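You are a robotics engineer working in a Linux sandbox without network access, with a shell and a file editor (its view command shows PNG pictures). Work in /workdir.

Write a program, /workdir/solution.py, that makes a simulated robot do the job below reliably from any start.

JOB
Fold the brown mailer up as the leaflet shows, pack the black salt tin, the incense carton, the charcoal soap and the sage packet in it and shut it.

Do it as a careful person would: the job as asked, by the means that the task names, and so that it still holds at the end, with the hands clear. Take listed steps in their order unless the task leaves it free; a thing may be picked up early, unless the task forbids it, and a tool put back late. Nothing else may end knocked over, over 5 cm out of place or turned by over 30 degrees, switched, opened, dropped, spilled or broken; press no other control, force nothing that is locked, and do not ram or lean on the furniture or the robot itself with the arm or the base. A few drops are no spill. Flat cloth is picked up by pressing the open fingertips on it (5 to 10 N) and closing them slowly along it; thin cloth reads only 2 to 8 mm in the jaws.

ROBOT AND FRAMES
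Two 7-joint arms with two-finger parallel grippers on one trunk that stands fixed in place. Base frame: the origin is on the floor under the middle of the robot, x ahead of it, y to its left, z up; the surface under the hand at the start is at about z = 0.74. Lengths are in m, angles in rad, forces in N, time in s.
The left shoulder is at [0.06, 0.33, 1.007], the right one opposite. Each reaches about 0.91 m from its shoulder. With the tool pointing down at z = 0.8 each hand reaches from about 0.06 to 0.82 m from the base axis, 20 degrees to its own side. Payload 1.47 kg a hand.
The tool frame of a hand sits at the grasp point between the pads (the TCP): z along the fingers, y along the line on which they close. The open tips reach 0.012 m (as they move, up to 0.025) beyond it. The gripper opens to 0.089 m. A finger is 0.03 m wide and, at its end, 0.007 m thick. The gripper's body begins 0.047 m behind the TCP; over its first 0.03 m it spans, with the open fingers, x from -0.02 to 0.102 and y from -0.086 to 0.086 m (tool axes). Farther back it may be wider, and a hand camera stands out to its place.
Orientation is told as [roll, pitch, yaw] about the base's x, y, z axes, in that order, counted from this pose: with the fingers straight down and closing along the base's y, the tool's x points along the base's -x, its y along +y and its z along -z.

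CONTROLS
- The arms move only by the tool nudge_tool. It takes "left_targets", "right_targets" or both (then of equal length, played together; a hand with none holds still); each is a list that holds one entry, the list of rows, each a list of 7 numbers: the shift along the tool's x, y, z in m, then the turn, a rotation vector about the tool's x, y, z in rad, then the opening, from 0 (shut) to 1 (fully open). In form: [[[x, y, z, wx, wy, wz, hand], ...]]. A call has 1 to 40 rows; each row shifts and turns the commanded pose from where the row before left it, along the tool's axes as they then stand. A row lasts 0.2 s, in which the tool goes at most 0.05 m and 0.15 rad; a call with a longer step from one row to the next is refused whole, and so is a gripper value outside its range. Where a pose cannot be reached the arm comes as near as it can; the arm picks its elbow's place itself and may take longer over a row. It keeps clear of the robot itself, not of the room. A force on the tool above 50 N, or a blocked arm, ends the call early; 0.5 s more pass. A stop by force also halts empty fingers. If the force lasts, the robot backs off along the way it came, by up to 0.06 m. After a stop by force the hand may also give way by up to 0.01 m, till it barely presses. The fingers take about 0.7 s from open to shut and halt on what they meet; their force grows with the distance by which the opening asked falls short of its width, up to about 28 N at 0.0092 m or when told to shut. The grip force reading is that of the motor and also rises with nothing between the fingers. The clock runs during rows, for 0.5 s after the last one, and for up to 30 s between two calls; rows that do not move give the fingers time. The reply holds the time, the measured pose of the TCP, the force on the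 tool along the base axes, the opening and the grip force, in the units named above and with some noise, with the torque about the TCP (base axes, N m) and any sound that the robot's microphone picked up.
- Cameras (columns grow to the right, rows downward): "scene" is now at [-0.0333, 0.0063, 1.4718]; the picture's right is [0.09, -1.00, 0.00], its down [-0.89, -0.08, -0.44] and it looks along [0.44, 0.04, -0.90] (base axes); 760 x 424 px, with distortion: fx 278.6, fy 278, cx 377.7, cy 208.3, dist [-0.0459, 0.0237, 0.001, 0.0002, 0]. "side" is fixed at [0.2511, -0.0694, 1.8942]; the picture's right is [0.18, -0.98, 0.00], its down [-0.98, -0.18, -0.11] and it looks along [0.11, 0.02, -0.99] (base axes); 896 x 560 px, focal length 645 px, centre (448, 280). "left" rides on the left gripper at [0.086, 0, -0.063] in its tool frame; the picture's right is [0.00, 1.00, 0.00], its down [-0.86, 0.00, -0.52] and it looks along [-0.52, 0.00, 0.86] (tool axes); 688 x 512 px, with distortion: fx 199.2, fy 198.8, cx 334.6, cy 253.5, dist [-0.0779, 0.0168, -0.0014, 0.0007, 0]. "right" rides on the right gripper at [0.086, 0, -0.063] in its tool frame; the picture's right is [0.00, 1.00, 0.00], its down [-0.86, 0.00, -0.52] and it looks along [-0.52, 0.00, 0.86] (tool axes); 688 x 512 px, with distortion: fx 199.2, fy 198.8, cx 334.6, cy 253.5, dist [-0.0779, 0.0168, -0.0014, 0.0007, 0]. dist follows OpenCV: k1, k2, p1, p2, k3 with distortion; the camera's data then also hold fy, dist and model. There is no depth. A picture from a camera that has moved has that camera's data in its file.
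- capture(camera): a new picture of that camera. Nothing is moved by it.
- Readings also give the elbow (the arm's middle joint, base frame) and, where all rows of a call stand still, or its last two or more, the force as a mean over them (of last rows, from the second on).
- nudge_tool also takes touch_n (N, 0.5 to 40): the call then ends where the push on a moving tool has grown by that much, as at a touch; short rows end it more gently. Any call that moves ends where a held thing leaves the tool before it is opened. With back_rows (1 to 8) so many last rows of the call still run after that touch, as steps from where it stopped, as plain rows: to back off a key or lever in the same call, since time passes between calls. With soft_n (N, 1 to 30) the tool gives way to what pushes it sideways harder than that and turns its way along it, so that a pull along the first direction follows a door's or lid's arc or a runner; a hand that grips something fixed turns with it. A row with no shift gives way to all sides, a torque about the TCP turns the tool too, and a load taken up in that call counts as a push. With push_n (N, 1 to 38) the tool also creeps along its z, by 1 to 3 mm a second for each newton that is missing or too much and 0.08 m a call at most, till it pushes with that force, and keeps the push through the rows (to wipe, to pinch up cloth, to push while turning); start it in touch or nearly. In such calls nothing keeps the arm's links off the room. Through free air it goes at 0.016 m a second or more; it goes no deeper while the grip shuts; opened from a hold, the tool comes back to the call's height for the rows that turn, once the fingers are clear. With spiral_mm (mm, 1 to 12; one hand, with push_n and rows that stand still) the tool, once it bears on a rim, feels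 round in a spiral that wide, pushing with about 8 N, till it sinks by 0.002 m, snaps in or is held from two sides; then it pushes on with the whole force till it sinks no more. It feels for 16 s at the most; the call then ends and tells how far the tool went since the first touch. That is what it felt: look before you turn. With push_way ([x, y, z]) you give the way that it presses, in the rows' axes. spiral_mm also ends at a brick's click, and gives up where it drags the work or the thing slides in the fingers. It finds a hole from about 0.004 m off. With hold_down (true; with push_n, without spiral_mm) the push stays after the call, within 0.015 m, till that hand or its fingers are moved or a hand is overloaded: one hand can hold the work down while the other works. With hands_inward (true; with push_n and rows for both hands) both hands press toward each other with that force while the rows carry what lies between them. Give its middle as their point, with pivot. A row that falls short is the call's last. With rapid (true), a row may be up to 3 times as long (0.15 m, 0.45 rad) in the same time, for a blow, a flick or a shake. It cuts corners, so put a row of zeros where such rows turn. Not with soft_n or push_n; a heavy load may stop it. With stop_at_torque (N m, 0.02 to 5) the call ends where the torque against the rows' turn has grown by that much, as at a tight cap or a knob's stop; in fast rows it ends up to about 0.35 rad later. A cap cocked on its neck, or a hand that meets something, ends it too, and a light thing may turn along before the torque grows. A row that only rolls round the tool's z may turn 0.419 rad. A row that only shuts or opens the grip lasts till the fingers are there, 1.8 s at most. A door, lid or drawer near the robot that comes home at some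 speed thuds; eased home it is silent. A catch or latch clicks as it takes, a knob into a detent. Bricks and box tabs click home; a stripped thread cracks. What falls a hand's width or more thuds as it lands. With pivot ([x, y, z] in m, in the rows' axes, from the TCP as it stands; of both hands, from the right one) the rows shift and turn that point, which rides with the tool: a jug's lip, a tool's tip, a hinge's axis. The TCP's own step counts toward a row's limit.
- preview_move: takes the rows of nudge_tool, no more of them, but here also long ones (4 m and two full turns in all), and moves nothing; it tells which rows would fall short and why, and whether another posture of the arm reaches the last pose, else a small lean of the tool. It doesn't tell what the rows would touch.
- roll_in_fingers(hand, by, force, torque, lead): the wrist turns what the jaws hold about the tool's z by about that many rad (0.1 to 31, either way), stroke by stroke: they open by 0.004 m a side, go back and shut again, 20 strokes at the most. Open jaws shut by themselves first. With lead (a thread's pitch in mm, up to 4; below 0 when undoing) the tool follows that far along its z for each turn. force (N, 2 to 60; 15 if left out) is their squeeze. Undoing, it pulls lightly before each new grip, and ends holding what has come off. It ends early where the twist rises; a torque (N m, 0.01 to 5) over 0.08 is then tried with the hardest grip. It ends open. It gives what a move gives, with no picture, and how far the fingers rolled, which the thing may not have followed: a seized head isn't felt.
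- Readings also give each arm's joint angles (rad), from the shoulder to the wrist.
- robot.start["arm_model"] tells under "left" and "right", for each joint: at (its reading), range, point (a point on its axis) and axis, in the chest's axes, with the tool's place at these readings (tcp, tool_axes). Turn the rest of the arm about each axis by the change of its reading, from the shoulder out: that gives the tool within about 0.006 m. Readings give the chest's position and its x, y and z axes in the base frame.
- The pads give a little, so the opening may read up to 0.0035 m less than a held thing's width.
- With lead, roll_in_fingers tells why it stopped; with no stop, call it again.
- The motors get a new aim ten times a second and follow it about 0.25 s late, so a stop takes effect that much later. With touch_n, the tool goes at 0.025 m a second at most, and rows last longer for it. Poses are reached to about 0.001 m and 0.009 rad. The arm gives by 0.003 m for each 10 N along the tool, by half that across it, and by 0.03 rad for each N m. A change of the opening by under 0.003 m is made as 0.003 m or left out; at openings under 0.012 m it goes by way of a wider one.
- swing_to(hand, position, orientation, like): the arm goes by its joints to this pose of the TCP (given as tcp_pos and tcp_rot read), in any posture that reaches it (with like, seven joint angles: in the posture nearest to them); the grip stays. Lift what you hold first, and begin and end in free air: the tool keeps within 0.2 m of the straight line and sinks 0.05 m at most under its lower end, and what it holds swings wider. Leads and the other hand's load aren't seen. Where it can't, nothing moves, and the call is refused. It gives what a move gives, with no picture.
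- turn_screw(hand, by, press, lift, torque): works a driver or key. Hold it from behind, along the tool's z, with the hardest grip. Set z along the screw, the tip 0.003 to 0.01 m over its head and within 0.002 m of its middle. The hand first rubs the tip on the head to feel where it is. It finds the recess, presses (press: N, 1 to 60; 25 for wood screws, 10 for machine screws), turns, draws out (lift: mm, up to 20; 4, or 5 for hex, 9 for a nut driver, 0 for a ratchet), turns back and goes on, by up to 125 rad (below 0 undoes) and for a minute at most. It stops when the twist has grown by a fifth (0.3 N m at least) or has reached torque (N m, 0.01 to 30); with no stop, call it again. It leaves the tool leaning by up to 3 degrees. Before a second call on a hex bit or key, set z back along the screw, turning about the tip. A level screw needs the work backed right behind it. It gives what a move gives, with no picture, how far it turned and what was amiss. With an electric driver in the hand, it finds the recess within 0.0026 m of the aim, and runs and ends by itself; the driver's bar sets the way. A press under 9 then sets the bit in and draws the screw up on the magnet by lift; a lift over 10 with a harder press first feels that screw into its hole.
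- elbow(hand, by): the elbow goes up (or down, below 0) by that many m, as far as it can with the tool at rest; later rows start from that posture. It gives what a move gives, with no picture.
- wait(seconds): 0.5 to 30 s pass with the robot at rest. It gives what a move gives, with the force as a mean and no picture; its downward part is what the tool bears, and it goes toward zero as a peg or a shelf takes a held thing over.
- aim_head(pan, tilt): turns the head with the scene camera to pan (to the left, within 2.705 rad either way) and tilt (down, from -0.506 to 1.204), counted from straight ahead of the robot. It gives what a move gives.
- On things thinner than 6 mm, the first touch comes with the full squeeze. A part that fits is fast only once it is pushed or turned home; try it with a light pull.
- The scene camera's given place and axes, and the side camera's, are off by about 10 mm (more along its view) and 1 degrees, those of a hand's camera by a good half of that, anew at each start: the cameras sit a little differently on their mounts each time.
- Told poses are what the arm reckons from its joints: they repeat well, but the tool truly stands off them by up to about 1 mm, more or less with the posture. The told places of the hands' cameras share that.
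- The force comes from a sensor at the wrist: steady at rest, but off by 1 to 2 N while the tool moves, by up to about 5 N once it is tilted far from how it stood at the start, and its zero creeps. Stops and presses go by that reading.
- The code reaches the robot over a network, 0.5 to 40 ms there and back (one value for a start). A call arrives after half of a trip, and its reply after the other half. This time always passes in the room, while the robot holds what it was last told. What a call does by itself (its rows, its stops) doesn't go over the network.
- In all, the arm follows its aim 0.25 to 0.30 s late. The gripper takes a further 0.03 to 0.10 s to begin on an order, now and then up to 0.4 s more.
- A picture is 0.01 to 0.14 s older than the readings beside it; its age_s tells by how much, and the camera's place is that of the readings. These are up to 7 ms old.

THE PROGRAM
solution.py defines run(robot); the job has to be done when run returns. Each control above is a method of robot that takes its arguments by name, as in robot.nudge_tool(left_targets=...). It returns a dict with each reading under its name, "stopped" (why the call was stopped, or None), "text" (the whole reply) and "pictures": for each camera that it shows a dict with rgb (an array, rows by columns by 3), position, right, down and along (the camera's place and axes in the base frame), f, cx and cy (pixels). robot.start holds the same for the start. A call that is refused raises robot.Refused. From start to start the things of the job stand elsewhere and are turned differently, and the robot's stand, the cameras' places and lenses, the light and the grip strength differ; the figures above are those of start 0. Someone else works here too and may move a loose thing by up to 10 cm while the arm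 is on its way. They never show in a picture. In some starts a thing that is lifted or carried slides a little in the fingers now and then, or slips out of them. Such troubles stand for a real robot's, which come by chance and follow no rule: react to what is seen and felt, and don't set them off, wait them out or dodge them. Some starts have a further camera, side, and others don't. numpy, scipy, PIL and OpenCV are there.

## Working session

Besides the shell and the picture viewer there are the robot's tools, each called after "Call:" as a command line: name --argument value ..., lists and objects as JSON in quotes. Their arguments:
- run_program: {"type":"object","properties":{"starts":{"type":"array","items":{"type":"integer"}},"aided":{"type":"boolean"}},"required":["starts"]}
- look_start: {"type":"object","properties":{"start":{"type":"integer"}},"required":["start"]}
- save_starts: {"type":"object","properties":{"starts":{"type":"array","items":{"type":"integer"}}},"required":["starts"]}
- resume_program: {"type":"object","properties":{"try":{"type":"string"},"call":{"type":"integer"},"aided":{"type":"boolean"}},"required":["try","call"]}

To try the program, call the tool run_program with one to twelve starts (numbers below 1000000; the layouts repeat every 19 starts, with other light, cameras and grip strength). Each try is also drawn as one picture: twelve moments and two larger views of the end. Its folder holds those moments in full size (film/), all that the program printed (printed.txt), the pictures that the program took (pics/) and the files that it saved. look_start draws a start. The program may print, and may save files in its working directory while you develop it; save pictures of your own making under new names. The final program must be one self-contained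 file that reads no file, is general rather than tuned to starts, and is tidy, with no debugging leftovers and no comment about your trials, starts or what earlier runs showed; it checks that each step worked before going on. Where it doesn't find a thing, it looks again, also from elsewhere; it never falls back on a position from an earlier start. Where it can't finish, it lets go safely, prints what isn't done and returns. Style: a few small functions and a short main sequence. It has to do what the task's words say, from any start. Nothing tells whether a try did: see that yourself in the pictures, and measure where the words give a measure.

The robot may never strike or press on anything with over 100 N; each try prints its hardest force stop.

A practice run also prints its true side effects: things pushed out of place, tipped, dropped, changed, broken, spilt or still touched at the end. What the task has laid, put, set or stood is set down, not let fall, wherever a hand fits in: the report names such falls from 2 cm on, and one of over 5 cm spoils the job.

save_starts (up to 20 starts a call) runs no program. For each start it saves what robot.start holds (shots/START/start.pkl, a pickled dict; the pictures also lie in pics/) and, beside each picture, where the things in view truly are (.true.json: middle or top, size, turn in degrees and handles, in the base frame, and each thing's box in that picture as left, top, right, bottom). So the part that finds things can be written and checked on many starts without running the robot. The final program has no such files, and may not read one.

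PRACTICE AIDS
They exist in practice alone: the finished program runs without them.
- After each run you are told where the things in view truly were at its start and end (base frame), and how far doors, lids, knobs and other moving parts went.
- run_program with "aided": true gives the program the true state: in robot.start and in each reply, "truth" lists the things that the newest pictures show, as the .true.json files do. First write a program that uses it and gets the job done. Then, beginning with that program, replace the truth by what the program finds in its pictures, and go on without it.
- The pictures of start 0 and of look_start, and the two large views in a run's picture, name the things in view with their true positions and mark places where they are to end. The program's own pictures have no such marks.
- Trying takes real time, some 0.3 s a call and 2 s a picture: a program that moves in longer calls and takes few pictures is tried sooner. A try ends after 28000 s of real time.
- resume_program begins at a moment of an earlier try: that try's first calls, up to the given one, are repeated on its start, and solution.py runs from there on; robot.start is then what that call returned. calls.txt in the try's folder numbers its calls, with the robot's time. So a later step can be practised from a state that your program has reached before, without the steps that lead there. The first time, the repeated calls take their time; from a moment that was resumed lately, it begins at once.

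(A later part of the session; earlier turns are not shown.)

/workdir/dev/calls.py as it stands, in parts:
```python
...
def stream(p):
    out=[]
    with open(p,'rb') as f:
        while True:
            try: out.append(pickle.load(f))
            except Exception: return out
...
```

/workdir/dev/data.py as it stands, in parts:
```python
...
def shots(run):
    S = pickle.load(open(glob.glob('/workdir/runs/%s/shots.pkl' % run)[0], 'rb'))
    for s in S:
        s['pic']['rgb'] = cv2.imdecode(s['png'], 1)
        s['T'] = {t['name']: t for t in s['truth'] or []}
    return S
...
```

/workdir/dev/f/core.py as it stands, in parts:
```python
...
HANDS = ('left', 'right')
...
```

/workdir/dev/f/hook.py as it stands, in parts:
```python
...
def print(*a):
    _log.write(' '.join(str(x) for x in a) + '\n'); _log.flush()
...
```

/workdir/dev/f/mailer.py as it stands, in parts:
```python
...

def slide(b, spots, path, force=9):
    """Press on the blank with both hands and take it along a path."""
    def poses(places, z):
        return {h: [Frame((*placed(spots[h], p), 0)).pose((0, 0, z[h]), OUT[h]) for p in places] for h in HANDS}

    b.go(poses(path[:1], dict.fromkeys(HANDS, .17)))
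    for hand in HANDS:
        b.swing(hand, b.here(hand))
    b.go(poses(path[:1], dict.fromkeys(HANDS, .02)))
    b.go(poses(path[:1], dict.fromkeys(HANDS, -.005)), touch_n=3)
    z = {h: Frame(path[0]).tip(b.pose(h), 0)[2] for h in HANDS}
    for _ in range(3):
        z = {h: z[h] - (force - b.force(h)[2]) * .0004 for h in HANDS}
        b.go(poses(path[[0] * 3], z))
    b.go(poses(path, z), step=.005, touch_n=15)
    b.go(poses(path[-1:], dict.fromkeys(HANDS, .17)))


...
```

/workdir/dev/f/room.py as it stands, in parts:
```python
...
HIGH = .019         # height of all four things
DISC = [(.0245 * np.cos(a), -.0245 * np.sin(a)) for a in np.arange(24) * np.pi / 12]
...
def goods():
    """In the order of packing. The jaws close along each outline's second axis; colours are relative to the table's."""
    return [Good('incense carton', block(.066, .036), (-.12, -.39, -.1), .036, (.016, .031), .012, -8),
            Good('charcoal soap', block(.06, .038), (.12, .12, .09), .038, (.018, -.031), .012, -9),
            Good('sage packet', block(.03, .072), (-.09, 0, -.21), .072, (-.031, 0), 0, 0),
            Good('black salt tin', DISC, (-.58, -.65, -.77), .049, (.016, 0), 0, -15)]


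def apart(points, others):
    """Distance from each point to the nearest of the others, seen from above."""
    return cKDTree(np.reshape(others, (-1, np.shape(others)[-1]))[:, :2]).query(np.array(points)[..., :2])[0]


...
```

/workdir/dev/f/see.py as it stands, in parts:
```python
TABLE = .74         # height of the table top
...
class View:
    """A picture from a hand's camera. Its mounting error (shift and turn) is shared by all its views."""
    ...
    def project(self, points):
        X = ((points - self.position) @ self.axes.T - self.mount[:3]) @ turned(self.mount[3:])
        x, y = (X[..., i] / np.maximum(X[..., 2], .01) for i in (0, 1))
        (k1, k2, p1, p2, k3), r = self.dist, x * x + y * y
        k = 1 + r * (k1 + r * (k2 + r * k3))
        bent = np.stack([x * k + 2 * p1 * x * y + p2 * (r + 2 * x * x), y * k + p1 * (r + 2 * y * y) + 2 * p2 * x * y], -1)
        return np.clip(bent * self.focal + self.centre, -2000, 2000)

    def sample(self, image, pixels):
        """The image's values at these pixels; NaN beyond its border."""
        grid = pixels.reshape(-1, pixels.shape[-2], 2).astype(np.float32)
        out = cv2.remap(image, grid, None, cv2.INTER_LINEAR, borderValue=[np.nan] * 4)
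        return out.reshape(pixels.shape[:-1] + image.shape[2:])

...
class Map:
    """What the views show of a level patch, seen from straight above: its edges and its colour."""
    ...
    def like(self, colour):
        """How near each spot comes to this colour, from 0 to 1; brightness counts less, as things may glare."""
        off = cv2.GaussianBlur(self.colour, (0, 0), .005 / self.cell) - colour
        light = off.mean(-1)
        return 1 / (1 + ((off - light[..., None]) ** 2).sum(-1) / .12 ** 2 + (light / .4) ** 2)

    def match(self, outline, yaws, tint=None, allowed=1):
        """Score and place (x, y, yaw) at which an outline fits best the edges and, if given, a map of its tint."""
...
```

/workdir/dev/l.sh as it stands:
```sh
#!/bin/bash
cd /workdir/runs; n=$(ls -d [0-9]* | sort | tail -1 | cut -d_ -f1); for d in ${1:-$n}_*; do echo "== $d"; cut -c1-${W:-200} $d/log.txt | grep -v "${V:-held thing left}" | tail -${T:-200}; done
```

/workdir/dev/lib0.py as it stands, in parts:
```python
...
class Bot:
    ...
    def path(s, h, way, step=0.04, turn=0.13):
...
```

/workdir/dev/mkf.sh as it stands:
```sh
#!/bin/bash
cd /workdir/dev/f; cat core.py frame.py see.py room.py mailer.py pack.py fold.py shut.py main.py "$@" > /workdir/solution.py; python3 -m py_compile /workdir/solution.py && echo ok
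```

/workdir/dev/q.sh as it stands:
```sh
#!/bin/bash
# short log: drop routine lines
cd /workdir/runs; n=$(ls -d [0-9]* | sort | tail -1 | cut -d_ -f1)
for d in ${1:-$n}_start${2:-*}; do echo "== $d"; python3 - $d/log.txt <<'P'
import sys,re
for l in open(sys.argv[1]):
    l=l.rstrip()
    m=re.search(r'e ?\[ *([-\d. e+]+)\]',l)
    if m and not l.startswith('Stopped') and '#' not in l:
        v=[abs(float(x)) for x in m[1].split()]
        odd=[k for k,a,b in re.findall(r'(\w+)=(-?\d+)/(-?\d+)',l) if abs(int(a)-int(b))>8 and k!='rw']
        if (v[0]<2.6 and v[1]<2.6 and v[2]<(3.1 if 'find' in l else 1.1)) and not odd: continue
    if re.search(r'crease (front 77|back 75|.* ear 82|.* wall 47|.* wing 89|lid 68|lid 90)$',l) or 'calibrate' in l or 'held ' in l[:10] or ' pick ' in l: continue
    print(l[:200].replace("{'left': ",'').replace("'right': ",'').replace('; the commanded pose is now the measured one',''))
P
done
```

Call:
resume_program --try "084_start6" --call 46 --aided true

```text
start 6: the program ran to its end; ended at 111 s after 36 calls; force stops 0; side effects: none; picture: runs/087_start6/film.png
truly, at the start (base frame, m): brown mailer middle [0.342, -0.034, 0.741], turned -105.0 degrees; black salt tin middle [0.277, 0.276, 0.749], turned -49.0 degrees; brown mailer inside top [0.345, -0.035, 0.743], turned -105.0 degrees; incense carton middle [0.457, 0.366, 0.749], turned -80.0 degrees; charcoal soap middle [0.418, -0.362, 0.749], turned 17.0 degrees; sage packet middle [0.269, -0.432, 0.749], turned -99.0 degrees; brown mailer left back ear middle [0.455, 0.054, 0.741], turned to 0.0 degrees (shut 90.0, open 0.0); brown mailer left wall top middle [0.383, 0.12, 0.741], turned to 0.0 degrees (shut 90.0, open 0.0); brown mailer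 left inner wall middle [0.392, 0.153, 0.741], turned to 0.0 degrees (shut 90.0, open 0.0); brown mailer left outer wall middle [0.374, 0.086, 0.741], turned to -0.0 degrees (shut 90.0, open 0.0); brown mailer left lid wing middle [0.538, 0.022, 0.741], turned to 0.0 degrees (shut 90.0, open 0.0); brown mailer right back ear middle [0.395, -0.168, 0.741], turned to 0.0 degrees (shut 90.0, open 0.0); brown mailer right lid wing middle [0.483, -0.181, 0.741], turned to 0.0 degrees (shut 90.0, open 0.0); brown mailer left front ear middle [0.288, 0.099, 0.741], turned to -0.0 degrees (shut 90.0, open 0.0); brown mailer back wall middle [0.427, -0.057, 0.741], turned to -0.0 degrees (shut 90.0, open 0.0); brown mailer right outer wall middle [0.309, -0.155, 0.741], turned to -0.0 degrees (shut 90.0, open 0.0)
truly, at the end (base frame, m): brown mailer middle [0.388, 0.036, 0.742], turned -92.0 degrees; black salt tin middle [0.277, 0.276, 0.749], turned -49.0 degrees; brown mailer inside top [0.392, 0.036, 0.743], turned -92.0 degrees; incense carton middle [0.6, 0.369, 0.749], turned -81.0 degrees; charcoal soap middle [0.418, -0.362, 0.749], turned 17.0 degrees; sage packet middle [0.269, -0.432, 0.749], turned -99.0 degrees; brown mailer right inner wall middle [0.38, -0.158, 0.741], turned to 0.0 degrees (shut 90.0, open 0.0); brown mailer left inner wall middle [0.396, 0.23, 0.742], turned to 0.0 degrees (shut 90.0, open 0.0); brown mailer right wall top middle [0.381, -0.124, 0.742], turned to -0.0 degrees (shut 90.0, open 0.0); brown mailer left wall top middle [0.395, 0.196, 0.742], turned to -0.0 degrees (shut 90.0, open 0.0); brown mailer right outer wall middle [0.383, -0.089, 0.742], turned to -0.0 degrees (shut 90.0, open 0.0); brown mailer left outer wall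 middle [0.393, 0.161, 0.742], turned to 0.0 degrees (shut 90.0, open 0.0); brown mailer right back ear middle [0.47, -0.082, 0.742], turned to 0.0 degrees (shut 90.0, open 0.0); brown mailer left front ear middle [0.306, 0.154, 0.742], turned to 0.0 degrees (shut 90.0, open 0.0); brown mailer right front ear middle [0.297, -0.075, 0.742], turned to 0.0 degrees (shut 90.0, open 0.0); brown mailer left back ear middle [0.479, 0.147, 0.742], turned to 0.0 degrees (shut 90.0, open 0.0)
truly, parts that move: brown mailer left back ear turns from 90 (shut) to 0 (open) degrees: 0 at the start, 0 to 0 on the way, 0 at the end; brown mailer left wall top turns from 90 (shut) to 0 (open) degrees: 0 at the start, -0.1 to 0 on the way, -0 at the end; brown mailer left inner wall turns from 90 (shut) to 0 (open) degrees: 0 at the start, 0 to 0.1 on the way, 0 at the end; brown mailer left outer wall turns from 90 (shut) to 0 (open) degrees: -0 at the start, -0 to -0 on the way, 0 at the end; brown mailer left lid wing turns from 90 (shut) to 0 (open) degrees: 0 at the start, 0 to 0 on the way, 0 at the end; brown mailer right back ear turns from 90 (shut) to 0 (open) degrees: 0 at the start, 0 to 0 on the way, 0 at the end; brown mailer right lid wing turns from 90 (shut) to 0 (open) degrees: 0 at the start, 0 to 0 on the way, 0 at the end; brown mailer left front ear turns from 90 (shut) to 0 (open) degrees: -0 at the start, -0 to -0 on the way, 0 at the end
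```

```bash
cd /workdir; W=260 dev/l.sh
```

```text
== 087_start6
pressed 9 [-3.4  2.   9.9] [-1.7 -1.4  6.1]
1 False [ 0.3 -3.2  6.7] [-3.9 -1.7  9.3] 
3 False [ 0.2 -3.   6.6] [-4.4 -3.  12. ] 
5 False [ 0.5 -3.1  7.1] [-4.3 -2.8  9.6] 
7 False [ 0.8 -2.5  6.6] [-3.7 -2.9  9.2] 
9 False [ 0.2 -3.5  6.4] [-3.2 -2.2  8.6] 
11 False [ 0.5 -3.5  6.9] [-3.8 -2.5  9.8] 
[ 0.366  0.002 -7.513]
62  e[ 0.8 -1.1  0.3] 
[ 0.365 -0.002 -9.656]
pressed 5 [-1.8  0.6  5.1] [ 1.1 -0.8  4.5]
1 False [ 0.9 -1.5  3.1] [-2.5 -0.9  5.6] 
3 False [ 0.6 -2.   3.7] [-3.1 -2.1  6.8] 
5 False [ 0.1 -2.7  4. ] [-1.8 -1.5  6.6] 
7 False [ 0.3 -2.8  4.7] [-1.4 -0.7  4.9] 
9 False [ 0.4 -1.6  4.3] [-2.6 -1.7  7.1] 
11 False [-0.2 -2.   4.8] [-2.1 -1.6  5.7] 
80  e[ 0.7 -0.5 -0.5] 
[ 0.389  0.036 -2.455]
```

```bash
cd /workdir; sed -i 's/def slide(b, spots, path, force=9):/def slide(b, spots, path, force=6.5):/; s/b.go(poses(path, z), step=.005, touch_n=15)/b.go(poses(path, z), step=.005, touch_n=25)/' dev/f/mailer.py; cat dev/sh.py | head -40; cat > tmp/t50.py <<'E'
import sys; sys.path.insert(0,'/workdir/dev')
from calls import *
exec(open('/workdir/dev/f/room.py').read())
out=[]
for run in ('084_start8','084_start14','084_start1','084_start6'):
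    for s in stream('/workdir/runs/%s/shots.pk'%run):
        T={t['name']:t for t in s['truth'] or []}; t=T.get('black salt tin')
        if 'hover' in s['tag'] and t and s['hand'] in HANDS:
            pic=dict(s['pic'],rgb=cv2.imdecode(s['png'],1)); v=View(pic,s['mount'])
            if v.position[2]<.95 and np.hypot(*(v.position[:2]-t['centre'][:2]))<.13:
                top=Map([v],t['centre'],(.06,.06),TABLE+HIGH,.0007)
                sc,p=top.match(DISC,[0],None,apart(top.grid,[t['centre']])<.008)
                print(run,s['n'],np.round((p[:2]-t['centre'][:2])*1e3,1),round(sc,2),np.round(v.position-t['centre'],3), t['size'] if 'size' in t else '')
                im=np.nan_to_num(v.sample(v.rgb,v.project(top.grid))).astype(np.uint8); im=cv2.resize(im,None,fx=2,fy=2)
                c=(np.array(t['centre'][:2])-top.grid[0,0,:2])/.0007*2; cv2.circle(im,(int(c[1]),int(c[0])),int(.0245/.0007*2),(0,255,0),1)
                c=(p[:2]-top.grid[0,0,:2])/.0007*2; cv2.circle(im,(int(c[1]),int(c[0])),int(.0245/.0007*2),(255,0,0),1)
                out.append(im[:340,:340])
cv2.imwrite('/workdir/tmp/v.png',np.hstack(out[:6])[...,::-1])
E
dev/py tmp/t50.py
```

```text
import sys
from calls import *
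def load(run):
    S=stream('/workdir/runs/%s/shots.pk'%run)
    for s in S: s['pic']['rgb']=cv2.imdecode(s['png'],1)
    return S
def looks(run): return [c for c in stream('/workdir/runs/%s/calls.pk'%run) if 'look' in c]
def draw(im,view,place,angles,col,k=1):
    for n,(R,t) in panels(place,angles).items():
        P=view.project(EDGES[n][0]@R.T+t); cv2.polylines(im,[np.round(((P+.5)*k-.5)*16).astype(np.int32)],True,col,1,cv2.LINE_AA,4)
def tile(ims,n=2):
    ims=list(ims)
    while len(ims)%n: ims.append(np.zeros_like(ims[0]))
    return np.vstack([np.hstack(ims[i:i+n]) for i in range(0,len(ims),n)])
def save(im,p='/workdir/tmp/v.png'): cv2.imwrite(p,im[...,::-1])
if __name__=='__main__':
    ims=[]
    for a in sys.argv[1:]:
        run,ns=a.split(':'); S=load(run)
        for n in ns.split(','):
            for s in S:
                if s['n']==int(n):
                    im=s['pic']['rgb'].copy()
                    if im.shape[:2]!=(512,688): im=cv2.resize(im,(688,512))
                    cv2.putText(im,'%s %s %s'%(run,n,s['hand']),(5,18),0,.6,(255,0,0),2); ims.append(im)
    save(tile(ims,2 if len(ims)<=4 else 3))
084_start8 50 [ 3.  -3.3] 0.66 [ 0.051 -0.09   0.133] [0.049, 0.049, 0.019]
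084_start8 567 [-4.7 -1.2] 0.71 [-0.07  -0.073  0.131] [0.049, 0.049, 0.019]
084_start14 29 [0.2 4.4] 0.0 [0.083 0.068 0.144] [0.049, 0.049, 0.019]
084_start14 50 [-3.3 -0.5] 0.66 [-0.079 -0.066  0.133] [0.049, 0.049, 0.019]
084_start14 557 [-1.9 -3.3] 0.65 [ 0.012 -0.109  0.131] [0.049, 0.049, 0.019]
084_start1 29 [-1.2 -1.2] 0.71 [ 0.079 -0.086  0.145] [0.049, 0.049, 0.019]
084_start1 50 [-1.2 -0.5] 0.79 [-0.08  -0.066  0.132] [0.049, 0.049, 0.019]
084_start1 62 [-1.2  0.2] 0.74 [-0.068 -0.048  0.132] [0.049, 0.049, 0.019]
084_start1 67 [-0.5 -0.5] 0.76 [-0.081 -0.065  0.131] [0.049, 0.049, 0.019]
084_start1 79 [-0.5 -0.5] 0.75 [-0.08  -0.066  0.131] [0.049, 0.049, 0.019]
084_start1 564 [-1.2  0.2] 0.79 [-0.086 -0.065  0.132] [0.049, 0.049, 0.019]
084_start6 598 [0.9 0.2] 0.66 [ 0.051 -0.09   0.132] [0.049, 0.049, 0.019]
```

View /workdir/tmp/v.png

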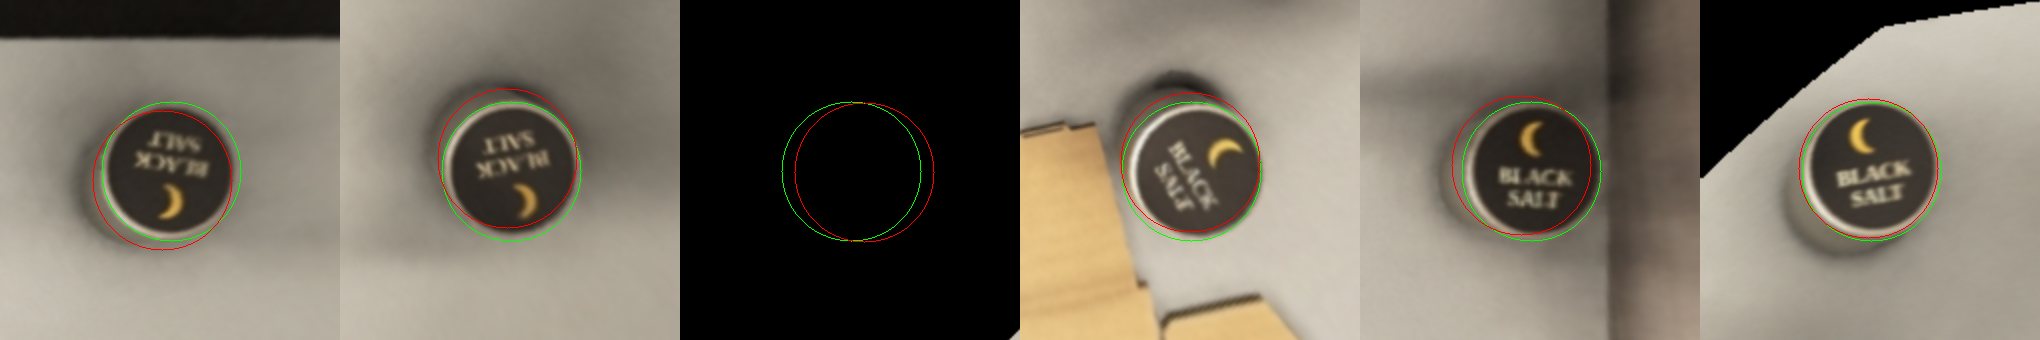

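```bash
cd /workdir; cat > tmp/t50.py <<'E'
import sys, glob; sys.path.insert(0,'/workdir/dev')
from calls import *
exec(open('/workdir/dev/f/room.py').read())
runs=sorted(p.split('/')[-2] for p in glob.glob('/workdir/runs/0[78]*/shots.pk'))
radii=(.0215,.022,.0225,.023,.0245); E={r:[] for r in radii}; S={r:[] for r in radii}
for run in runs:
    shots=stream('/workdir/runs/%s/shots.pk'%run)
    for s in shots:
        T={t['name']:t for t in s['truth'] or []}; t=T.get('black salt tin')
        if 'hover' in s['tag'] and t and s['hand'] in HANDS:
            pic=dict(s['pic'],rgb=cv2.imdecode(s['png'],1)); v=View(pic,s['mount'])
            if abs(v.position[2]-t['centre'][2]-.132)<.004 and np.hypot(*(v.position[:2]-t['centre'][:2]))<.13:
                top=Map([v],t['centre'],(.06,.06),TABLE+HIGH,.0007)
                for r in radii:
                    sc,p=top.match(np.array(DISC)*r/.0245,[0],None,apart(top.grid,[t['centre']])<.008); E[r].append(np.hypot(*(p[:2]-t['centre'][:2]))*1e3)
    sv=[s for s in shots if s['hand'] in HANDS][:8]
    if len(sv)==8 and all('survey' in s['tag'] for s in sv):
        m={h:[s['mount'] for s in shots if s['hand']==h and 'survey' not in s['tag']][:1] for h in HANDS}
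        if not all(m.values()): continue
        views=[View(dict(s['pic'],rgb=cv2.imdecode(s['png'],1)),m[s['hand']][0]) for s in sv]
        t=[t for s in sv for t in s['truth'] or [] if t['name']=='black salt tin'][0]
        top=Map(views,(.5,0),(.3,.6),TABLE+HIGH,.0025); tint=top.like(goods()[3].colour)**2
        for r in radii:
            sc,p=top.match(np.array(DISC)*r/.0245,[0],tint); sc2,_=top.match(np.array(DISC)*r/.0245,[0],tint,apart(top.grid,[t['centre']])>.04)
            S[r].append('%.2f/%.2f/%.0f'%(sc,sc2,np.hypot(*(p[:2]-t['centre'][:2]))*1e3))
for r in radii: print(r,len(E[r]),np.mean(E[r]).round(2),np.max(E[r]).round(2),' '.join(S[r][-9:]))
E
dev/py tmp/t50.py
```

```text
0.0215 31 1.51 2.47 0.40/0.08/3 0.46/0.05/0 0.41/0.08/3 0.46/0.05/0 0.40/0.07/3 0.33/0.06/2 0.49/0.07/2 0.48/0.08/2 0.40/0.05/2
0.022 31 1.45 2.47 0.36/0.08/1 0.41/0.05/3 0.37/0.08/3 0.41/0.05/3 0.36/0.08/3 0.29/0.05/1 0.47/0.06/2 0.45/0.06/2 0.37/0.05/2
0.0225 31 1.75 2.8 0.33/0.08/1 0.37/0.04/3 0.34/0.08/1 0.37/0.04/3 0.33/0.08/1 0.27/0.06/1 0.43/0.05/2 0.41/0.06/2 0.33/0.04/2
0.023 31 1.72 2.86 0.31/0.09/1 0.34/0.05/3 0.32/0.09/1 0.34/0.05/3 0.31/0.09/1 0.25/0.07/1 0.39/0.05/2 0.38/0.06/2 0.30/0.05/2
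0.0245 31 1.42 4.85 0.24/0.08/3 0.28/0.04/3 0.25/0.09/3 0.28/0.04/3 0.24/0.08/3 0.17/0.07/1 0.31/0.04/3 0.28/0.06/4 0.24/0.05/4
```

```bash
cd /workdir; sed -i 's/^DISC = .*/DISC = [(.0215 * np.cos(a), -.0215 * np.sin(a)) for a in np.arange(24) * np.pi \/ 12]     # the label on the tin/' dev/f/room.py; grep -n DISC dev/f/room.py; dev/mkf.sh hook.py
```

```text
13:DISC = [(.0215 * np.cos(a), -.0215 * np.sin(a)) for a in np.arange(24) * np.pi / 12]     # the label on the tin
22:            Good('black salt tin', DISC, (-.58, -.65, -.77), .049, (.016, 0), 0, -15)]
ok
```

Call:
run_program --starts '[16,2,18,3,11]' --aided true

```text
start 16: the program ran to its end; ended at 1249 s after 742 calls; force stops 0; side effects: none; picture: runs/088_start16/film.png
truly, at the start (base frame, m): brown mailer middle [0.579, 0.186, 0.741], turned -160.0 degrees; black salt tin middle [0.454, 0.414, 0.749], turned -171.0 degrees; brown mailer inside top [0.58, 0.183, 0.743], turned -160.0 degrees; incense carton middle [0.37, 0.506, 0.749], turned 110.0 degrees; charcoal soap middle [0.468, -0.153, 0.749], turned -139.0 degrees; sage packet middle [0.405, 0.0, 0.749], turned -148.0 degrees; brown mailer right lid wing middle [0.54, -0.014, 0.741], turned to 0.0 degrees (shut 90.0, open 0.0); brown mailer right back ear middle [0.501, 0.066, 0.741], turned to 0.0 degrees (shut 90.0, open 0.0); brown mailer right inner wall middle [0.397, 0.12, 0.741], turned to 0.0 degrees (shut 90.0, open 0.0); brown mailer right wall top middle [0.429, 0.132, 0.741], turned to 0.0 degrees (shut 90.0, open 0.0); brown mailer right outer wall middle [0.462, 0.144, 0.741], turned to -0.0 degrees (shut 90.0, open 0.0); brown mailer lid middle [0.639, 0.022, 0.741], turned to -0.0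 degrees (shut 90.0, open 0.0); brown mailer tuck flap middle [0.667, -0.055, 0.741], turned to -0.0 degrees (shut 90.0, open 0.0); brown mailer back wall middle [0.609, 0.104, 0.741], turned to -0.0 degrees (shut 90.0, open 0.0); brown mailer right front ear middle [0.441, 0.228, 0.741], turned to -0.0 degrees (shut 90.0, open 0.0); brown mailer front wall middle [0.549, 0.269, 0.741], turned to 0.0 degrees (shut 90.0, open 0.0)
truly, at the end (base frame, m): brown mailer middle [0.402, 0.076, 0.741], turned -89.0 degrees; sage packet middle [0.372, 0.076, 0.752], turned -89.0 degrees; brown mailer lid middle [0.412, 0.077, 0.836], turned to 53.7 degrees (shut 90.0, open 0.0); brown mailer back wall middle [0.458, 0.078, 0.773], turned to 91.1 degrees (shut 90.0, open 0.0); brown mailer right lid wing middle [0.401, -0.005, 0.817], turned to 92.5 degrees (shut 90.0, open 0.0); brown mailer left wall top middle [0.4, 0.167, 0.804], turned to 94.0 degrees (shut 90.0, open 0.0); brown mailer tuck flap middle [0.34, 0.075, 0.865], turned to 40.8 degrees (shut 90.0, open 0.0); brown mailer right wall top middle [0.404, -0.014, 0.804], turned to 93.2 degrees (shut 90.0, open 0.0); brown mailer left inner wall middle [0.4, 0.163, 0.773], turned to 85.3 degrees (shut 90.0, open 0.0); brown mailer left outer wall middle [0.4, 0.17, 0.773], turned to 89.6 degrees (shut 90.0, open 0.0); brown mailer right inner wall middle [0.404, -0.01, 0.773], turned to 86.1 degrees (shut 90.0, open 0.0); brown mailer right outer wall middle [0.404, -0.017, 0.773], turned to 89.6 degrees (shut 90.0, open 0.0); brown mailer front wall middle [0.346, 0.075, 0.773], turned to 90.8 degrees (shut 90.0, open 0.0); leaflet middle [0.75, -0.307, 0.873], turned -87.0 degrees
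truly, parts that move: brown mailer right lid wing turns from 90 (shut) to 0 (open) degrees: 0 at the start, -0.6 to 92.7 on the way, 92.5 at the end; brown mailer right back ear turns from 90 (shut) to 0 (open) degrees: 0 at the start, -1.6 to 132.4 on the way, 89.5 at the end; brown mailer right inner wall turns from 90 (shut) to 0 (open) degrees: 0 at the start, 0 to 107.1 on the way, 86.1 at the end; brown mailer right wall top turns from 90 (shut) to 0 (open) degrees: 0 at the start, -0.3 to 99.3 on the way, 93.2 at the end; brown mailer right outer wall turns from 90 (shut) to 0 (open) degrees: -0 at the start, -0 to 91.8 on the way, 89.6 at the end; brown mailer lid turns from 90 (shut) to 0 (open) degrees: -0 at the start, -2 to 86.9 on the way, 53.7 at the end; brown mailer tuck flap turns from 90 (shut) to 0 (open) degrees: -0 at the start, -0 to 94 on the way, 40.8 at the end; brown mailer back wall turns from 90 (shut) to 0 (open) degrees: -0 at the start, -0 to 91.2 on the way, 91.1 at the end

start 2: the program ran to its end; ended at 904 s after 536 calls; force stops 0; side effects: none; picture: runs/088_start2/film.png
truly, at the start (base frame, m): brown mailer middle [0.323, -0.059, 0.741], turned -67.0 degrees; black salt tin middle [0.316, 0.217, 0.749], turned 137.0 degrees; brown mailer inside top [0.326, -0.057, 0.743], turned -67.0 degrees; incense carton middle [0.572, 0.173, 0.749], turned 70.0 degrees; charcoal soap middle [0.26, -0.42, 0.749], turned 153.0 degrees; sage packet middle [0.452, -0.322, 0.749], turned -24.0 degrees; brown mailer tuck flap middle [0.56, 0.04, 0.741], turned to -0.0 degrees (shut 90.0, open 0.0); brown mailer left lid wing middle [0.444, 0.106, 0.741], turned to 0.0 degrees (shut 90.0, open 0.0); brown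 mailer lid middle [0.484, 0.008, 0.741], turned to -0.0 degrees (shut 90.0, open 0.0); brown mailer back wall middle [0.404, -0.025, 0.741], turned to -0.0 degrees (shut 90.0, open 0.0); brown mailer right lid wing middle [0.525, -0.089, 0.741], turned to 0.0 degrees (shut 90.0, open 0.0); brown mailer left back ear middle [0.359, 0.081, 0.741], turned to 0.0 degrees (shut 90.0, open 0.0); brown mailer right inner wall middle [0.397, -0.238, 0.741], turned to 0.0 degrees (shut 90.0, open 0.0); brown mailer right wall top middle [0.384, -0.206, 0.741], turned to 0.0 degrees (shut 90.0, open 0.0); brown mailer right outer wall middle [0.371, -0.174, 0.741], turned to -0.0 degrees (shut 90.0, open 0.0); brown mailer right front ear middle [0.287, -0.198, 0.741], turned to -0.0 degrees (shut 90.0, open 0.0)
truly, at the end (base frame, m): brown mailer middle [0.384, 0.037, 0.741], turned -89.0 degrees; black salt tin middle [0.599, 0.357, 0.75], turned 165.0 degrees; brown mailer inside top [0.388, 0.037, 0.743], turned -89.0 degrees; incense carton middle [0.399, 0.069, 0.752], turned 0.0 degrees; charcoal soap middle [0.26, -0.42, 0.749], turned 153.0 degrees; sage packet middle [0.38, -0.41, 0.749], turned -40.0 degrees; brown mailer right lid wing middle [0.442, -0.067, 0.86], turned to -0.8 degrees (shut 90.0, open 0.0); brown mailer left lid wing middle [0.439, 0.143, 0.86], turned to -1.3 degrees (shut 90.0, open 0.0); brown mailer right wall top middle [0.385, -0.053, 0.804], turned to 90.5 degrees (shut 90.0, open 0.0); leaflet middle [0.625, -0.422, 0.873], turned -87.0 degrees; brown mailer right outer wall middle [0.385, -0.056, 0.773], turned to 89.6 degrees (shut 90.0, open 0.0); brown mailer right inner wall middle [0.385, -0.049, 0.773], turned to 88.8 degrees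 (shut 90.0, open 0.0); brown mailer tuck flap middle [0.434, 0.038, 0.942], turned to 9.1 degrees (shut 90.0, open 0.0); brown mailer left wall top middle [0.383, 0.127, 0.804], turned to 91.6 degrees (shut 90.0, open 0.0); brown mailer lid middle [0.44, 0.038, 0.859], turned to 1.9 degrees (shut 90.0, open 0.0); brown mailer left outer wall middle [0.382, 0.131, 0.773], turned to 89.6 degrees (shut 90.0, open 0.0)
truly, parts that move: brown mailer tuck flap turns from 90 (shut) to 0 (open) degrees: -0 at the start, -0 to 27.3 on the way, 9.1 at the end; brown mailer left lid wing turns from 90 (shut) to 0 (open) degrees: 0 at the start, -1.5 to 0.1 on the way, -1.3 at the end; brown mailer lid turns from 90 (shut) to 0 (open) degrees: -0 at the start, -1.4 to 16 on the way, 1.9 at the end; brown mailer back wall turns from 90 (shut) to 0 (open) degrees: -0 at the start, -0 to 89.4 on the way, 89.4 at the end; brown mailer right lid wing turns from 90 (shut) to 0 (open) degrees: 0 at the start, -0.9 to 0.2 on the way, -0.8 at the end; brown mailer left back ear turns from 90 (shut) to 0 (open) degrees: 0 at the start, -1.2 to 135.4 on the way, 89.5 at the end; brown mailer right inner wall turns from 90 (shut) to 0 (open) degrees: 0 at the start, 0 to 105.9 on the way, 88.8 at the end; brown mailer right wall top turns from 90 (shut) to 0 (open) degrees: 0 at the start, -0.3 to 98.2 on the way, 90.5 at the end

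start 18: the program ran to its end; ended at 854 s after 531 calls; force stops 0; side effects: none; picture: runs/088_start18/film.png
truly, at the start (base frame, m): brown mailer middle [0.451, -0.02, 0.741], turned 9.0 degrees; black salt tin middle [0.319, 0.408, 0.749], turned -38.0 degrees; brown mailer inside top [0.45, -0.017, 0.743], turned 9.0 degrees; incense carton middle [0.613, 0.301, 0.749], turned 115.0 degrees; charcoal soap middle [0.501, -0.288, 0.749], turned -106.0 degrees; sage packet middle [0.375, -0.418, 0.749], turned -110.0 degrees; brown mailer front wall middle [0.464, -0.107, 0.741], turned to 0.0 degrees (shut 90.0, open 0.0); brown mailer left front ear middle [0.35, -0.124, 0.741], turned to -0.0 degrees (shut 90.0, open 0.0); brown mailer right front ear middle [0.578, -0.089, 0.741], turned to -0.0 degrees (shut 90.0, open 0.0); brown mailer left outer wall middle [0.327, -0.039, 0.741], turned to -0.0 degrees (shut 90.0, open 0.0); brown mailer left lid wing middle [0.321, 0.136, 0.741], turned to 0.0 degrees (shut 90.0, open 0.0); brown mailer lid middle [0.425, 0.152, 0.741], turned to -0.0 degrees (shut 90.0, open 0.0); brown mailer back wall middle [0.438, 0.067, 0.741], turned to -0.0 degrees (shut 90.0, open 0.0); brown mailer left wall top middle [0.293, -0.045, 0.741], turned to -0.0 degrees (shut 90.0, open 0.0); brown mailer left back ear middle [0.324, 0.048, 0.741], turned to 0.0 degrees (shut 90.0, open 0.0); brown mailer tuck flap middle [0.412, 0.234, 0.741], turned to -0.0 degrees (shut 90.0, open 0.0)
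truly, at the end (base frame, m): brown mailer middle [0.416, -0.132, 0.741], turned -82.0 degrees; black salt tin middle [0.381, 0.437, 0.75], turned -34.0 degrees; brown mailer inside top [0.42, -0.132, 0.743], turned -82.0 degrees; incense carton middle [0.651, 0.328, 0.749], turned 117.0 degrees; charcoal soap middle [0.471, -0.359, 0.749], turned -116.0 degrees; sage packet middle [0.375, -0.418, 0.749], turned -110.0 degrees; brown mailer left front ear middle [0.362, -0.043, 0.777], turned to 75.3 degrees (shut 90.0, open 0.0); brown mailer left lid wing middle [0.489, -0.015, 0.855], turned to -0.5 degrees (shut 90.0, open 0.0); brown mailer left inner wall middle [0.392, 0.032, 0.809], turned to 16.6 degrees (shut 90.0, open 0.0); brown mailer left back ear middle [0.443, -0.033, 0.778], turned to 80.4 degrees (shut 90.0, open 0.0); brown mailer left wall top middle [0.394, 0.014, 0.78], turned to 7.4 degrees (shut 90.0, open 0.0); brown mailer left outer wall middle [0.398, -0.014, 0.76], turned to 34.8 degrees (shut 90.0, open 0.0); brown mailer lid middle [0.504, -0.119, 0.855], turned to 2.3 degrees (shut 90.0, open 0.0); brown mailer front wall middle [0.352, -0.142, 0.772], turned to 75.9 degrees (shut 90.0, open 0.0); brown mailer back wall middle [0.481, -0.123, 0.772], turned to 72.8 degrees (shut 90.0, open 0.0); brown mailer tuck flap middle [0.52, -0.117, 0.936], turned to 10.3 degrees (shut 90.0, open 0.0)
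truly, parts that move: brown mailer front wall turns from 90 (shut) to 0 (open) degrees: 0 at the start, 0 to 140.2 on the way, 75.9 at the end; brown mailer left front ear turns from 90 (shut) to 0 (open) degrees: -0 at the start, -10.9 to 126.4 on the way, 75.3 at the end; brown mailer right front ear turns from 90 (shut) to 0 (open) degrees: -0 at the start, -10.9 to 125 on the way, 64.6 at the end; brown mailer left outer wall turns from 90 (shut) to 0 (open) degrees: -0 at the start, -0 to 91.1 on the way, 34.8 at the end; brown mailer left lid wing turns from 90 (shut) to 0 (open) degrees: 0 at the start, -0.5 to 0.1 on the way, -0.5 at the end; brown mailer lid turns from 90 (shut) to 0 (open) degrees: -0 at the start, -0.4 to 15.9 on the way, 2.3 at the end; brown mailer back wall turns from 90 (shut) to 0 (open) degrees: -0 at the start, -0 to 89.1 on the way, 72.8 at the end; brown mailer left wall top turns from 90 (shut) to 0 (open) degrees: -0 at the start, -0.2 to 19.3 on the way, 7.4 at the end

start 3: the program ran to its end; ended at 1099 s after 640 calls; force stops 0; side effects: none; picture: runs/088_start3/film.png
truly, at the start (base frame, m): brown mailer middle [0.382, -0.084, 0.741], turned -64.0 degrees; black salt tin middle [0.293, 0.201, 0.749], turned 53.0 degrees; brown mailer inside top [0.386, -0.082, 0.743], turned -64.0 degrees; incense carton middle [0.548, 0.236, 0.749], turned -92.0 degrees; charcoal soap middle [0.345, -0.413, 0.749], turned -131.0 degrees; sage packet middle [0.417, -0.383, 0.749], turned 86.0 degrees; brown mailer left back ear middle [0.409, 0.057, 0.741], turned to 0.0 degrees (shut 90.0, open 0.0); brown mailer left lid wing middle [0.493, 0.088, 0.741], turned to 0.0 degrees (shut 90.0, open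 0.0); brown mailer back wall middle [0.462, -0.045, 0.741], turned to -0.0 degrees (shut 90.0, open 0.0); brown mailer lid middle [0.539, -0.007, 0.741], turned to -0.0 degrees (shut 90.0, open 0.0); brown mailer right inner wall middle [0.468, -0.258, 0.741], turned to 0.0 degrees (shut 90.0, open 0.0); brown mailer right wall top middle [0.453, -0.227, 0.741], turned to 0.0 degrees (shut 90.0, open 0.0); brown mailer left outer wall middle [0.327, 0.028, 0.741], turned to -0.0 degrees (shut 90.0, open 0.0); brown mailer right outer wall middle [0.438, -0.196, 0.741], turned to -0.0 degrees (shut 90.0, open 0.0); brown mailer right front ear middle [0.356, -0.225, 0.741], turned to -0.0 degrees (shut 90.0, open 0.0); brown mailer left wall top middle [0.312, 0.059, 0.741], turned to 0.0 degrees (shut 90.0, open 0.0)
truly, at the end (base frame, m): brown mailer middle [0.382, 0.035, 0.741], turned -88.0 degrees; brown mailer inside top [0.386, 0.035, 0.743], turned -88.0 degrees; brown mailer right wall top middle [0.385, -0.056, 0.804], turned to 94.0 degrees (shut 90.0, open 0.0); brown mailer left wall top middle [0.379, 0.125, 0.804], turned to 93.0 degrees (shut 90.0, open 0.0); brown mailer right outer wall middle [0.385, -0.059, 0.773], turned to 89.6 degrees (shut 90.0, open 0.0); brown mailer left outer wall middle [0.379, 0.128, 0.773], turned to 89.6 degrees (shut 90.0, open 0.0); brown mailer right lid wing middle [0.386, -0.047, 0.779], turned to 90.1 degrees (shut 90.0, open 0.0); brown mailer right inner wall middle [0.384, -0.052, 0.773], turned to 85.4 degrees (shut 90.0, open 0.0); brown mailer left inner wall middle [0.379, 0.121, 0.773], turned to 86.4 degrees (shut 90.0, open 0.0); brown mailer lid middle [0.383, 0.035, 0.802], turned to 91.5 degrees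 (shut 90.0, open 0.0); brown mailer front wall middle [0.325, 0.033, 0.773], turned to 89.8 degrees (shut 90.0, open 0.0); brown mailer tuck flap middle [0.328, 0.033, 0.772], turned to 88.1 degrees (shut 90.0, open 0.0); brown mailer back wall middle [0.438, 0.036, 0.773], turned to 90.6 degrees (shut 90.0, open 0.0); leaflet middle [0.64, -0.422, 0.873], turned -89.0 degrees
truly, parts that move: brown mailer left back ear turns from 90 (shut) to 0 (open) degrees: 0 at the start, -1.2 to 133.1 on the way, 89.5 at the end; brown mailer left lid wing turns from 90 (shut) to 0 (open) degrees: 0 at the start, -1.1 to 89.9 on the way, 89.8 at the end; brown mailer back wall turns from 90 (shut) to 0 (open) degrees: -0 at the start, -0 to 91.2 on the way, 90.6 at the end; brown mailer lid turns from 90 (shut) to 0 (open) degrees: -0 at the start, -0.8 to 91.5 on the way, 91.5 at the end; brown mailer right inner wall turns from 90 (shut) to 0 (open) degrees: 0 at the start, 0 to 97.9 on the way, 85.4 at the end; brown mailer right wall top turns from 90 (shut) to 0 (open) degrees: 0 at the start, -0.3 to 99.4 on the way, 94 at the end; brown mailer left outer wall turns from 90 (shut) to 0 (open) degrees: -0 at the start, -0 to 91.5 on the way, 89.6 at the end; brown mailer right outer wall turns from 90 (shut) to 0 (open) degrees: -0 at the start, -0 to 91.1 on the way, 89.6 at the end

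start 11: the program ran to its end; ended at 1193 s after 703 calls; force stops 0; side effects: none; picture: runs/088_start11/film.png
truly, at the start (base frame, m): brown mailer middle [0.463, -0.044, 0.741], turned -111.0 degrees; black salt tin middle [0.404, 0.198, 0.749], turned 138.0 degrees; brown mailer inside top [0.467, -0.046, 0.743], turned -111.0 degrees; incense carton middle [0.655, 0.183, 0.749], turned -84.0 degrees; charcoal soap middle [0.386, -0.348, 0.749], turned 94.0 degrees; sage packet middle [0.516, -0.25, 0.749], turned 24.0 degrees; brown mailer left front ear middle [0.423, 0.094, 0.741], turned to -0.0 degrees (shut 90.0, open 0.0); brown mailer left outer wall middle [0.507, 0.073, 0.741], turned to -0.0 degrees (shut 90.0, open 0.0); brown mailer left wall top middle [0.52, 0.106, 0.741], turned to 0.0 degrees (shut 90.0, open 0.0); brown mailer left inner wall middle [0.532, 0.138, 0.741], turned to 0.0 degrees (shut 90.0, open 0.0); brown mailer front wall middle [0.381, -0.013, 0.741], turned to 0.0 degrees (shut 90.0, open 0.0); brown mailer left back ear middle [0.585, 0.033, 0.741], turned to 0.0 degrees (shut 90.0, open 0.0); brown mailer right wall top middle [0.407, -0.194, 0.741], turned to 0.0 degrees (shut 90.0, open 0.0); brown mailer right inner wall middle [0.395, -0.226, 0.741], turned to 0.0 degrees (shut 90.0, open 0.0); brown mailer right outer wall middle [0.419, -0.161, 0.741], turned to -0.0 degrees (shut 90.0, open 0.0); brown mailer back wall middle [0.546, -0.075, 0.741], turned to -0.0 degrees (shut 90.0, open 0.0)
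truly, at the end (base frame, m): brown mailer middle [0.384, 0.034, 0.741], turned -91.0 degrees; brown mailer inside top [0.388, 0.034, 0.743], turned -91.0 degrees; brown mailer right wall top middle [0.383, -0.056, 0.804], turned to 93.5 degrees (shut 90.0, open 0.0); brown mailer left wall top middle [0.386, 0.124, 0.804], turned to 93.3 degrees (shut 90.0, open 0.0); brown mailer right outer wall middle [0.383, -0.059, 0.773], turned to 89.6 degrees (shut 90.0, open 0.0); brown mailer left outer wall middle [0.386, 0.128, 0.773], turned to 89.6 degrees (shut 90.0, open 0.0); brown mailer right lid wing middle [0.384, -0.048, 0.779], turned to 90.1 degrees (shut 90.0, open 0.0); brown mailer left lid wing middle [0.387, 0.116, 0.779], turned to 89.0 degrees (shut 90.0, open 0.0); brown mailer right inner wall middle [0.383, -0.052, 0.773], turned to 85.8 degrees (shut 90.0, open 0.0); brown mailer left inner wall middle [0.386, 0.12, 0.773], turned to 86.0 degrees (shut 90.0, open 0.0); brown mailer lid middle [0.385, 0.034, 0.802], turned to 91.5 degrees (shut 90.0, open 0.0); brown mailer front wall middle [0.328, 0.035, 0.773], turned to 89.7 degrees (shut 90.0, open 0.0); brown mailer tuck flap middle [0.331, 0.035, 0.772], turned to 88.1 degrees (shut 90.0, open 0.0); brown mailer back wall middle [0.441, 0.033, 0.773], turned to 90.8 degrees (shut 90.0, open 0.0)
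truly, parts that move: brown mailer left front ear turns from 90 (shut) to 0 (open) degrees: -0 at the start, -11.7 to 128 on the way, 89.5 at the end; brown mailer left outer wall turns from 90 (shut) to 0 (open) degrees: -0 at the start, -0 to 91.5 on the way, 89.6 at the end; brown mailer left wall top turns from 90 (shut) to 0 (open) degrees: 0 at the start, -0.2 to 98.7 on the way, 93.3 at the end; brown mailer left inner wall turns from 90 (shut) to 0 (open) degrees: 0 at the start, 0 to 102.6 on the way, 86 at the end; brown mailer front wall turns from 90 (shut) to 0 (open) degrees: 0 at the start, 0 to 140.5 on the way, 89.7 at the end; brown mailer left back ear turns from 90 (shut) to 0 (open) degrees: 0 at the start, -1.2 to 135.3 on the way, 89.5 at the end; brown mailer right wall top turns from 90 (shut) to 0 (open) degrees: 0 at the start, -0.3 to 99.8 on the way, 93.5 at the end; brown mailer right inner wall turns from 90 (shut) to 0 (open) degrees: 0 at the start, 0 to 102.8 on the way, 85.8 at the end
```

```bash
cd /workdir; dev/q.sh | grep -v "click, click"
```

```text
== 088_start11
work (array([0.44, 0.04, 0.  ]), array([0.39, 0.04, 0.  ])) desk [ 0.59  -0.075  0.   ] stand [ 0.745 -0.433  0.   ]
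99 slide (0, 0.195), (0, -0.195)} [  0.464  -0.045 -20.613] [0.44 0.04 0.  ]
116 slide (0, 0.195), (0, -0.195)} [ 0.452  0.033 -4.64 ] [0.44 0.04 0.  ]
200 slide (0, 0.195), (0, -0.195)} [ 0.45   0.039 -1.881] [0.39 0.04 0.  ]
462  e[-0.4 -0.3 -1.1] lbe=90/90 lfe=90/90 ll=90/90 lr=90/90 lw=90/90
508 pack/put_in e[ 0.3  1.3 -1.3]
  #529 bring/carry/travel: stopped in row 5 (right hand): the held thing left the tool
533 inside charcoal soap False
677 shut e[-2.7  1.7  0.5]
== 088_start16
work (array([0.44, 0.08, 0.  ]), array([0.41, 0.08, 0.  ])) desk [0.59 0.07 0.  ] stand [ 0.75  -0.308  4.   ]
99 slide (-0.09, 0.05), (0, -0.195)} [  0.58    0.186 -70.027] [  0.506   0.136 -20.425]
117 slide (0, 0.195), (0, -0.195)} [  0.514   0.138 -34.144] [0.44 0.08 0.  ]
134 slide (0, 0.195), (0, -0.195)} [ 0.448  0.092 -6.78 ] [0.44 0.08 0.  ]
218 slide (0, 0.195), (0, -0.195)} [ 0.444  0.085 -2.12 ] [0.41 0.08 0.  ]
376 pry slipped
495  e[0.5 2.6 0.4] lbe=90/90 lfe=90/90 ll=86/90 lr=94/90 lw=90/90
701 shut/tuck_in e[-0.7 -1.  -0.2] back=91/89 front=91/90 lid=77/68 tuck=73/100
710 shut e[-1.2  1.2  0.8] lid=52/90
711 crease lid 54
711 crease lid 54
723 crease lid 54
723 crease lid 54
735 crease lid 54
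735 crease lid 54
Stopped: the "lid" crease does not stay folded. Not done: shut the mailer.
== 088_start18
work (array([0.39, 0.04, 0.  ]), array([0.39, 0.04, 0.  ])) desk [ 0.54 -0.03  0.  ] stand [ 0.705 -0.353  2.   ]
99 slide (0.255, 0), (-0.09, 0.05)} [ 0.451 -0.021 98.475] [ 0.42   0.035 49.238]
117 slide (0.255, 0), (0, -0.125)} [ 0.441  0.022 63.358] [ 0.403  0.06  15.839]
134 slide (0, 0.195), (0, -0.195)} [ 0.414  0.04  27.59 ] [0.39 0.04 0.  ]
151 slide (0, 0.195), (0, -0.195)} [0.405 0.041 8.067] [0.39 0.04 0.  ]
452 hold_ears e[-2.6  4.4 -0.1] back=76/90 front=77/90 rbe=66/82 rfe=68/82 rw=16/35
  SHORT 530 let_go right [ 0.395 -0.055  0.771] [  0.8   0.4 -13.3] [0.41, 0.246, 0.269, 2.407, -0.197, 0.473, 2.374]
  SHORT 531 let_go/touch right [ 0.395 -0.055  0.87 ] [  0.    0.  -14.3] [0.391, -0.002, 0.307, 2.353, -0.038, 0.761, 2.253]
Stopped: the left wall did not lock. Not done: fold the mailer, pack the incense carton, pack the charcoal soap, pack the sage packet, pack the black salt tin, shut the mailer.
== 088_start2
work (array([0.39, 0.04, 0.  ]), array([0.39, 0.04, 0.  ])) desk [ 0.49 -0.08  0.  ] stand [ 0.62  -0.418  4.   ]
99 slide (0, 0.195), (0, -0.195)} [ 0.323 -0.059 22.385] [0.39 0.04 0.  ]
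116 slide (0, 0.195), (0, -0.195)} [0.379 0.028 2.792] [0.39 0.04 0.  ]
230 back_wall/hold e[ 2.1  2.9 -1.1] tuck=10/9
507 find charcoal soap e [118.3   2.2 -15. ]
512 find charcoal soap e [222.   70.7 -59. ]
517 find charcoal soap e [150.1 -49.1 -65. ]
522 find charcoal soap e [235.6  27.4 -63. ]
527 find charcoal soap e [161.2 132.5 -59. ]
532 find charcoal soap e [229.2 153.8 -63. ]
Stopped: the charcoal soap is out of reach. Not done: pack the charcoal soap, pack the sage packet, pack the black salt tin, shut the mailer.
== 088_start3
18 find sage packet e [-0.   3.2  2. ]
work (array([0.39, 0.04, 0.  ]), array([0.39, 0.04, 0.  ])) desk [ 0.49  -0.075  0.   ] stand [ 0.64  -0.418  2.   ]
29 find incense carton e [-0.1  2.6  0. ]
50 find black salt tin e [0.6 3.7 0. ]
78 slide (0, 0.195), (0, -0.195)} [ 0.382 -0.085 26.286] [0.39 0.04 0.  ]
95 slide (0, 0.195), (0, -0.195)} [0.385 0.026 5.123] [0.39 0.04 0.  ]
422  e[-0.3  4.  -0.4] lbe=90/90 lfe=90/90 ll=89/90 lr=92/90 lw=90/90
508 find sage packet None
508 find sage packet e [-0.5  0.9  4. ]
```

```bash
cd /workdir; grep -n "find\|pick" runs/088_start2/log.txt | cut -c1-140 | head -40; dev/py dev/sh.py 088_start2:505,507,510,512
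```

```text
2:18 find incense carton e [ 0.  -1.7  0. ]
3:18 find charcoal soap e [-0.5  0.9  1. ]
4:18 find sage packet e [1.  1.1 0. ]
5:18 find black salt tin e [-0.1  0.7  0. ]
8:29 find incense carton e [ 0.2 -0.8  0. ]
9:33 pick incense carton left [ 0.572  0.172 70.   ] 0.0357 9.3
11:50 find sage packet e [0.1 0.6 0. ]
12:54 pick sage packet right [  0.452  -0.321 246.   ] 0.0711 8.2
14:71 find black salt tin e [0.8 0.9 0. ]
15:75 pick black salt tin left [ 0.317  0.218 40.   ] 0.048 18.0
50:484 find incense carton e [-0.6 -0.3 -1. ]
51:488 pick incense carton left [ 0.619  0.25  78.   ] 0.0357 7.4
54:507 find charcoal soap e [118.3   2.2 -15. ]
55:512 find charcoal soap e [222.   70.7 -59. ]
56:517 find charcoal soap e [150.1 -49.1 -65. ]
57:522 find charcoal soap e [235.6  27.4 -63. ]
58:527 find charcoal soap e [161.2 132.5 -59. ]
59:532 find charcoal soap e [229.2 153.8 -63. ]
```

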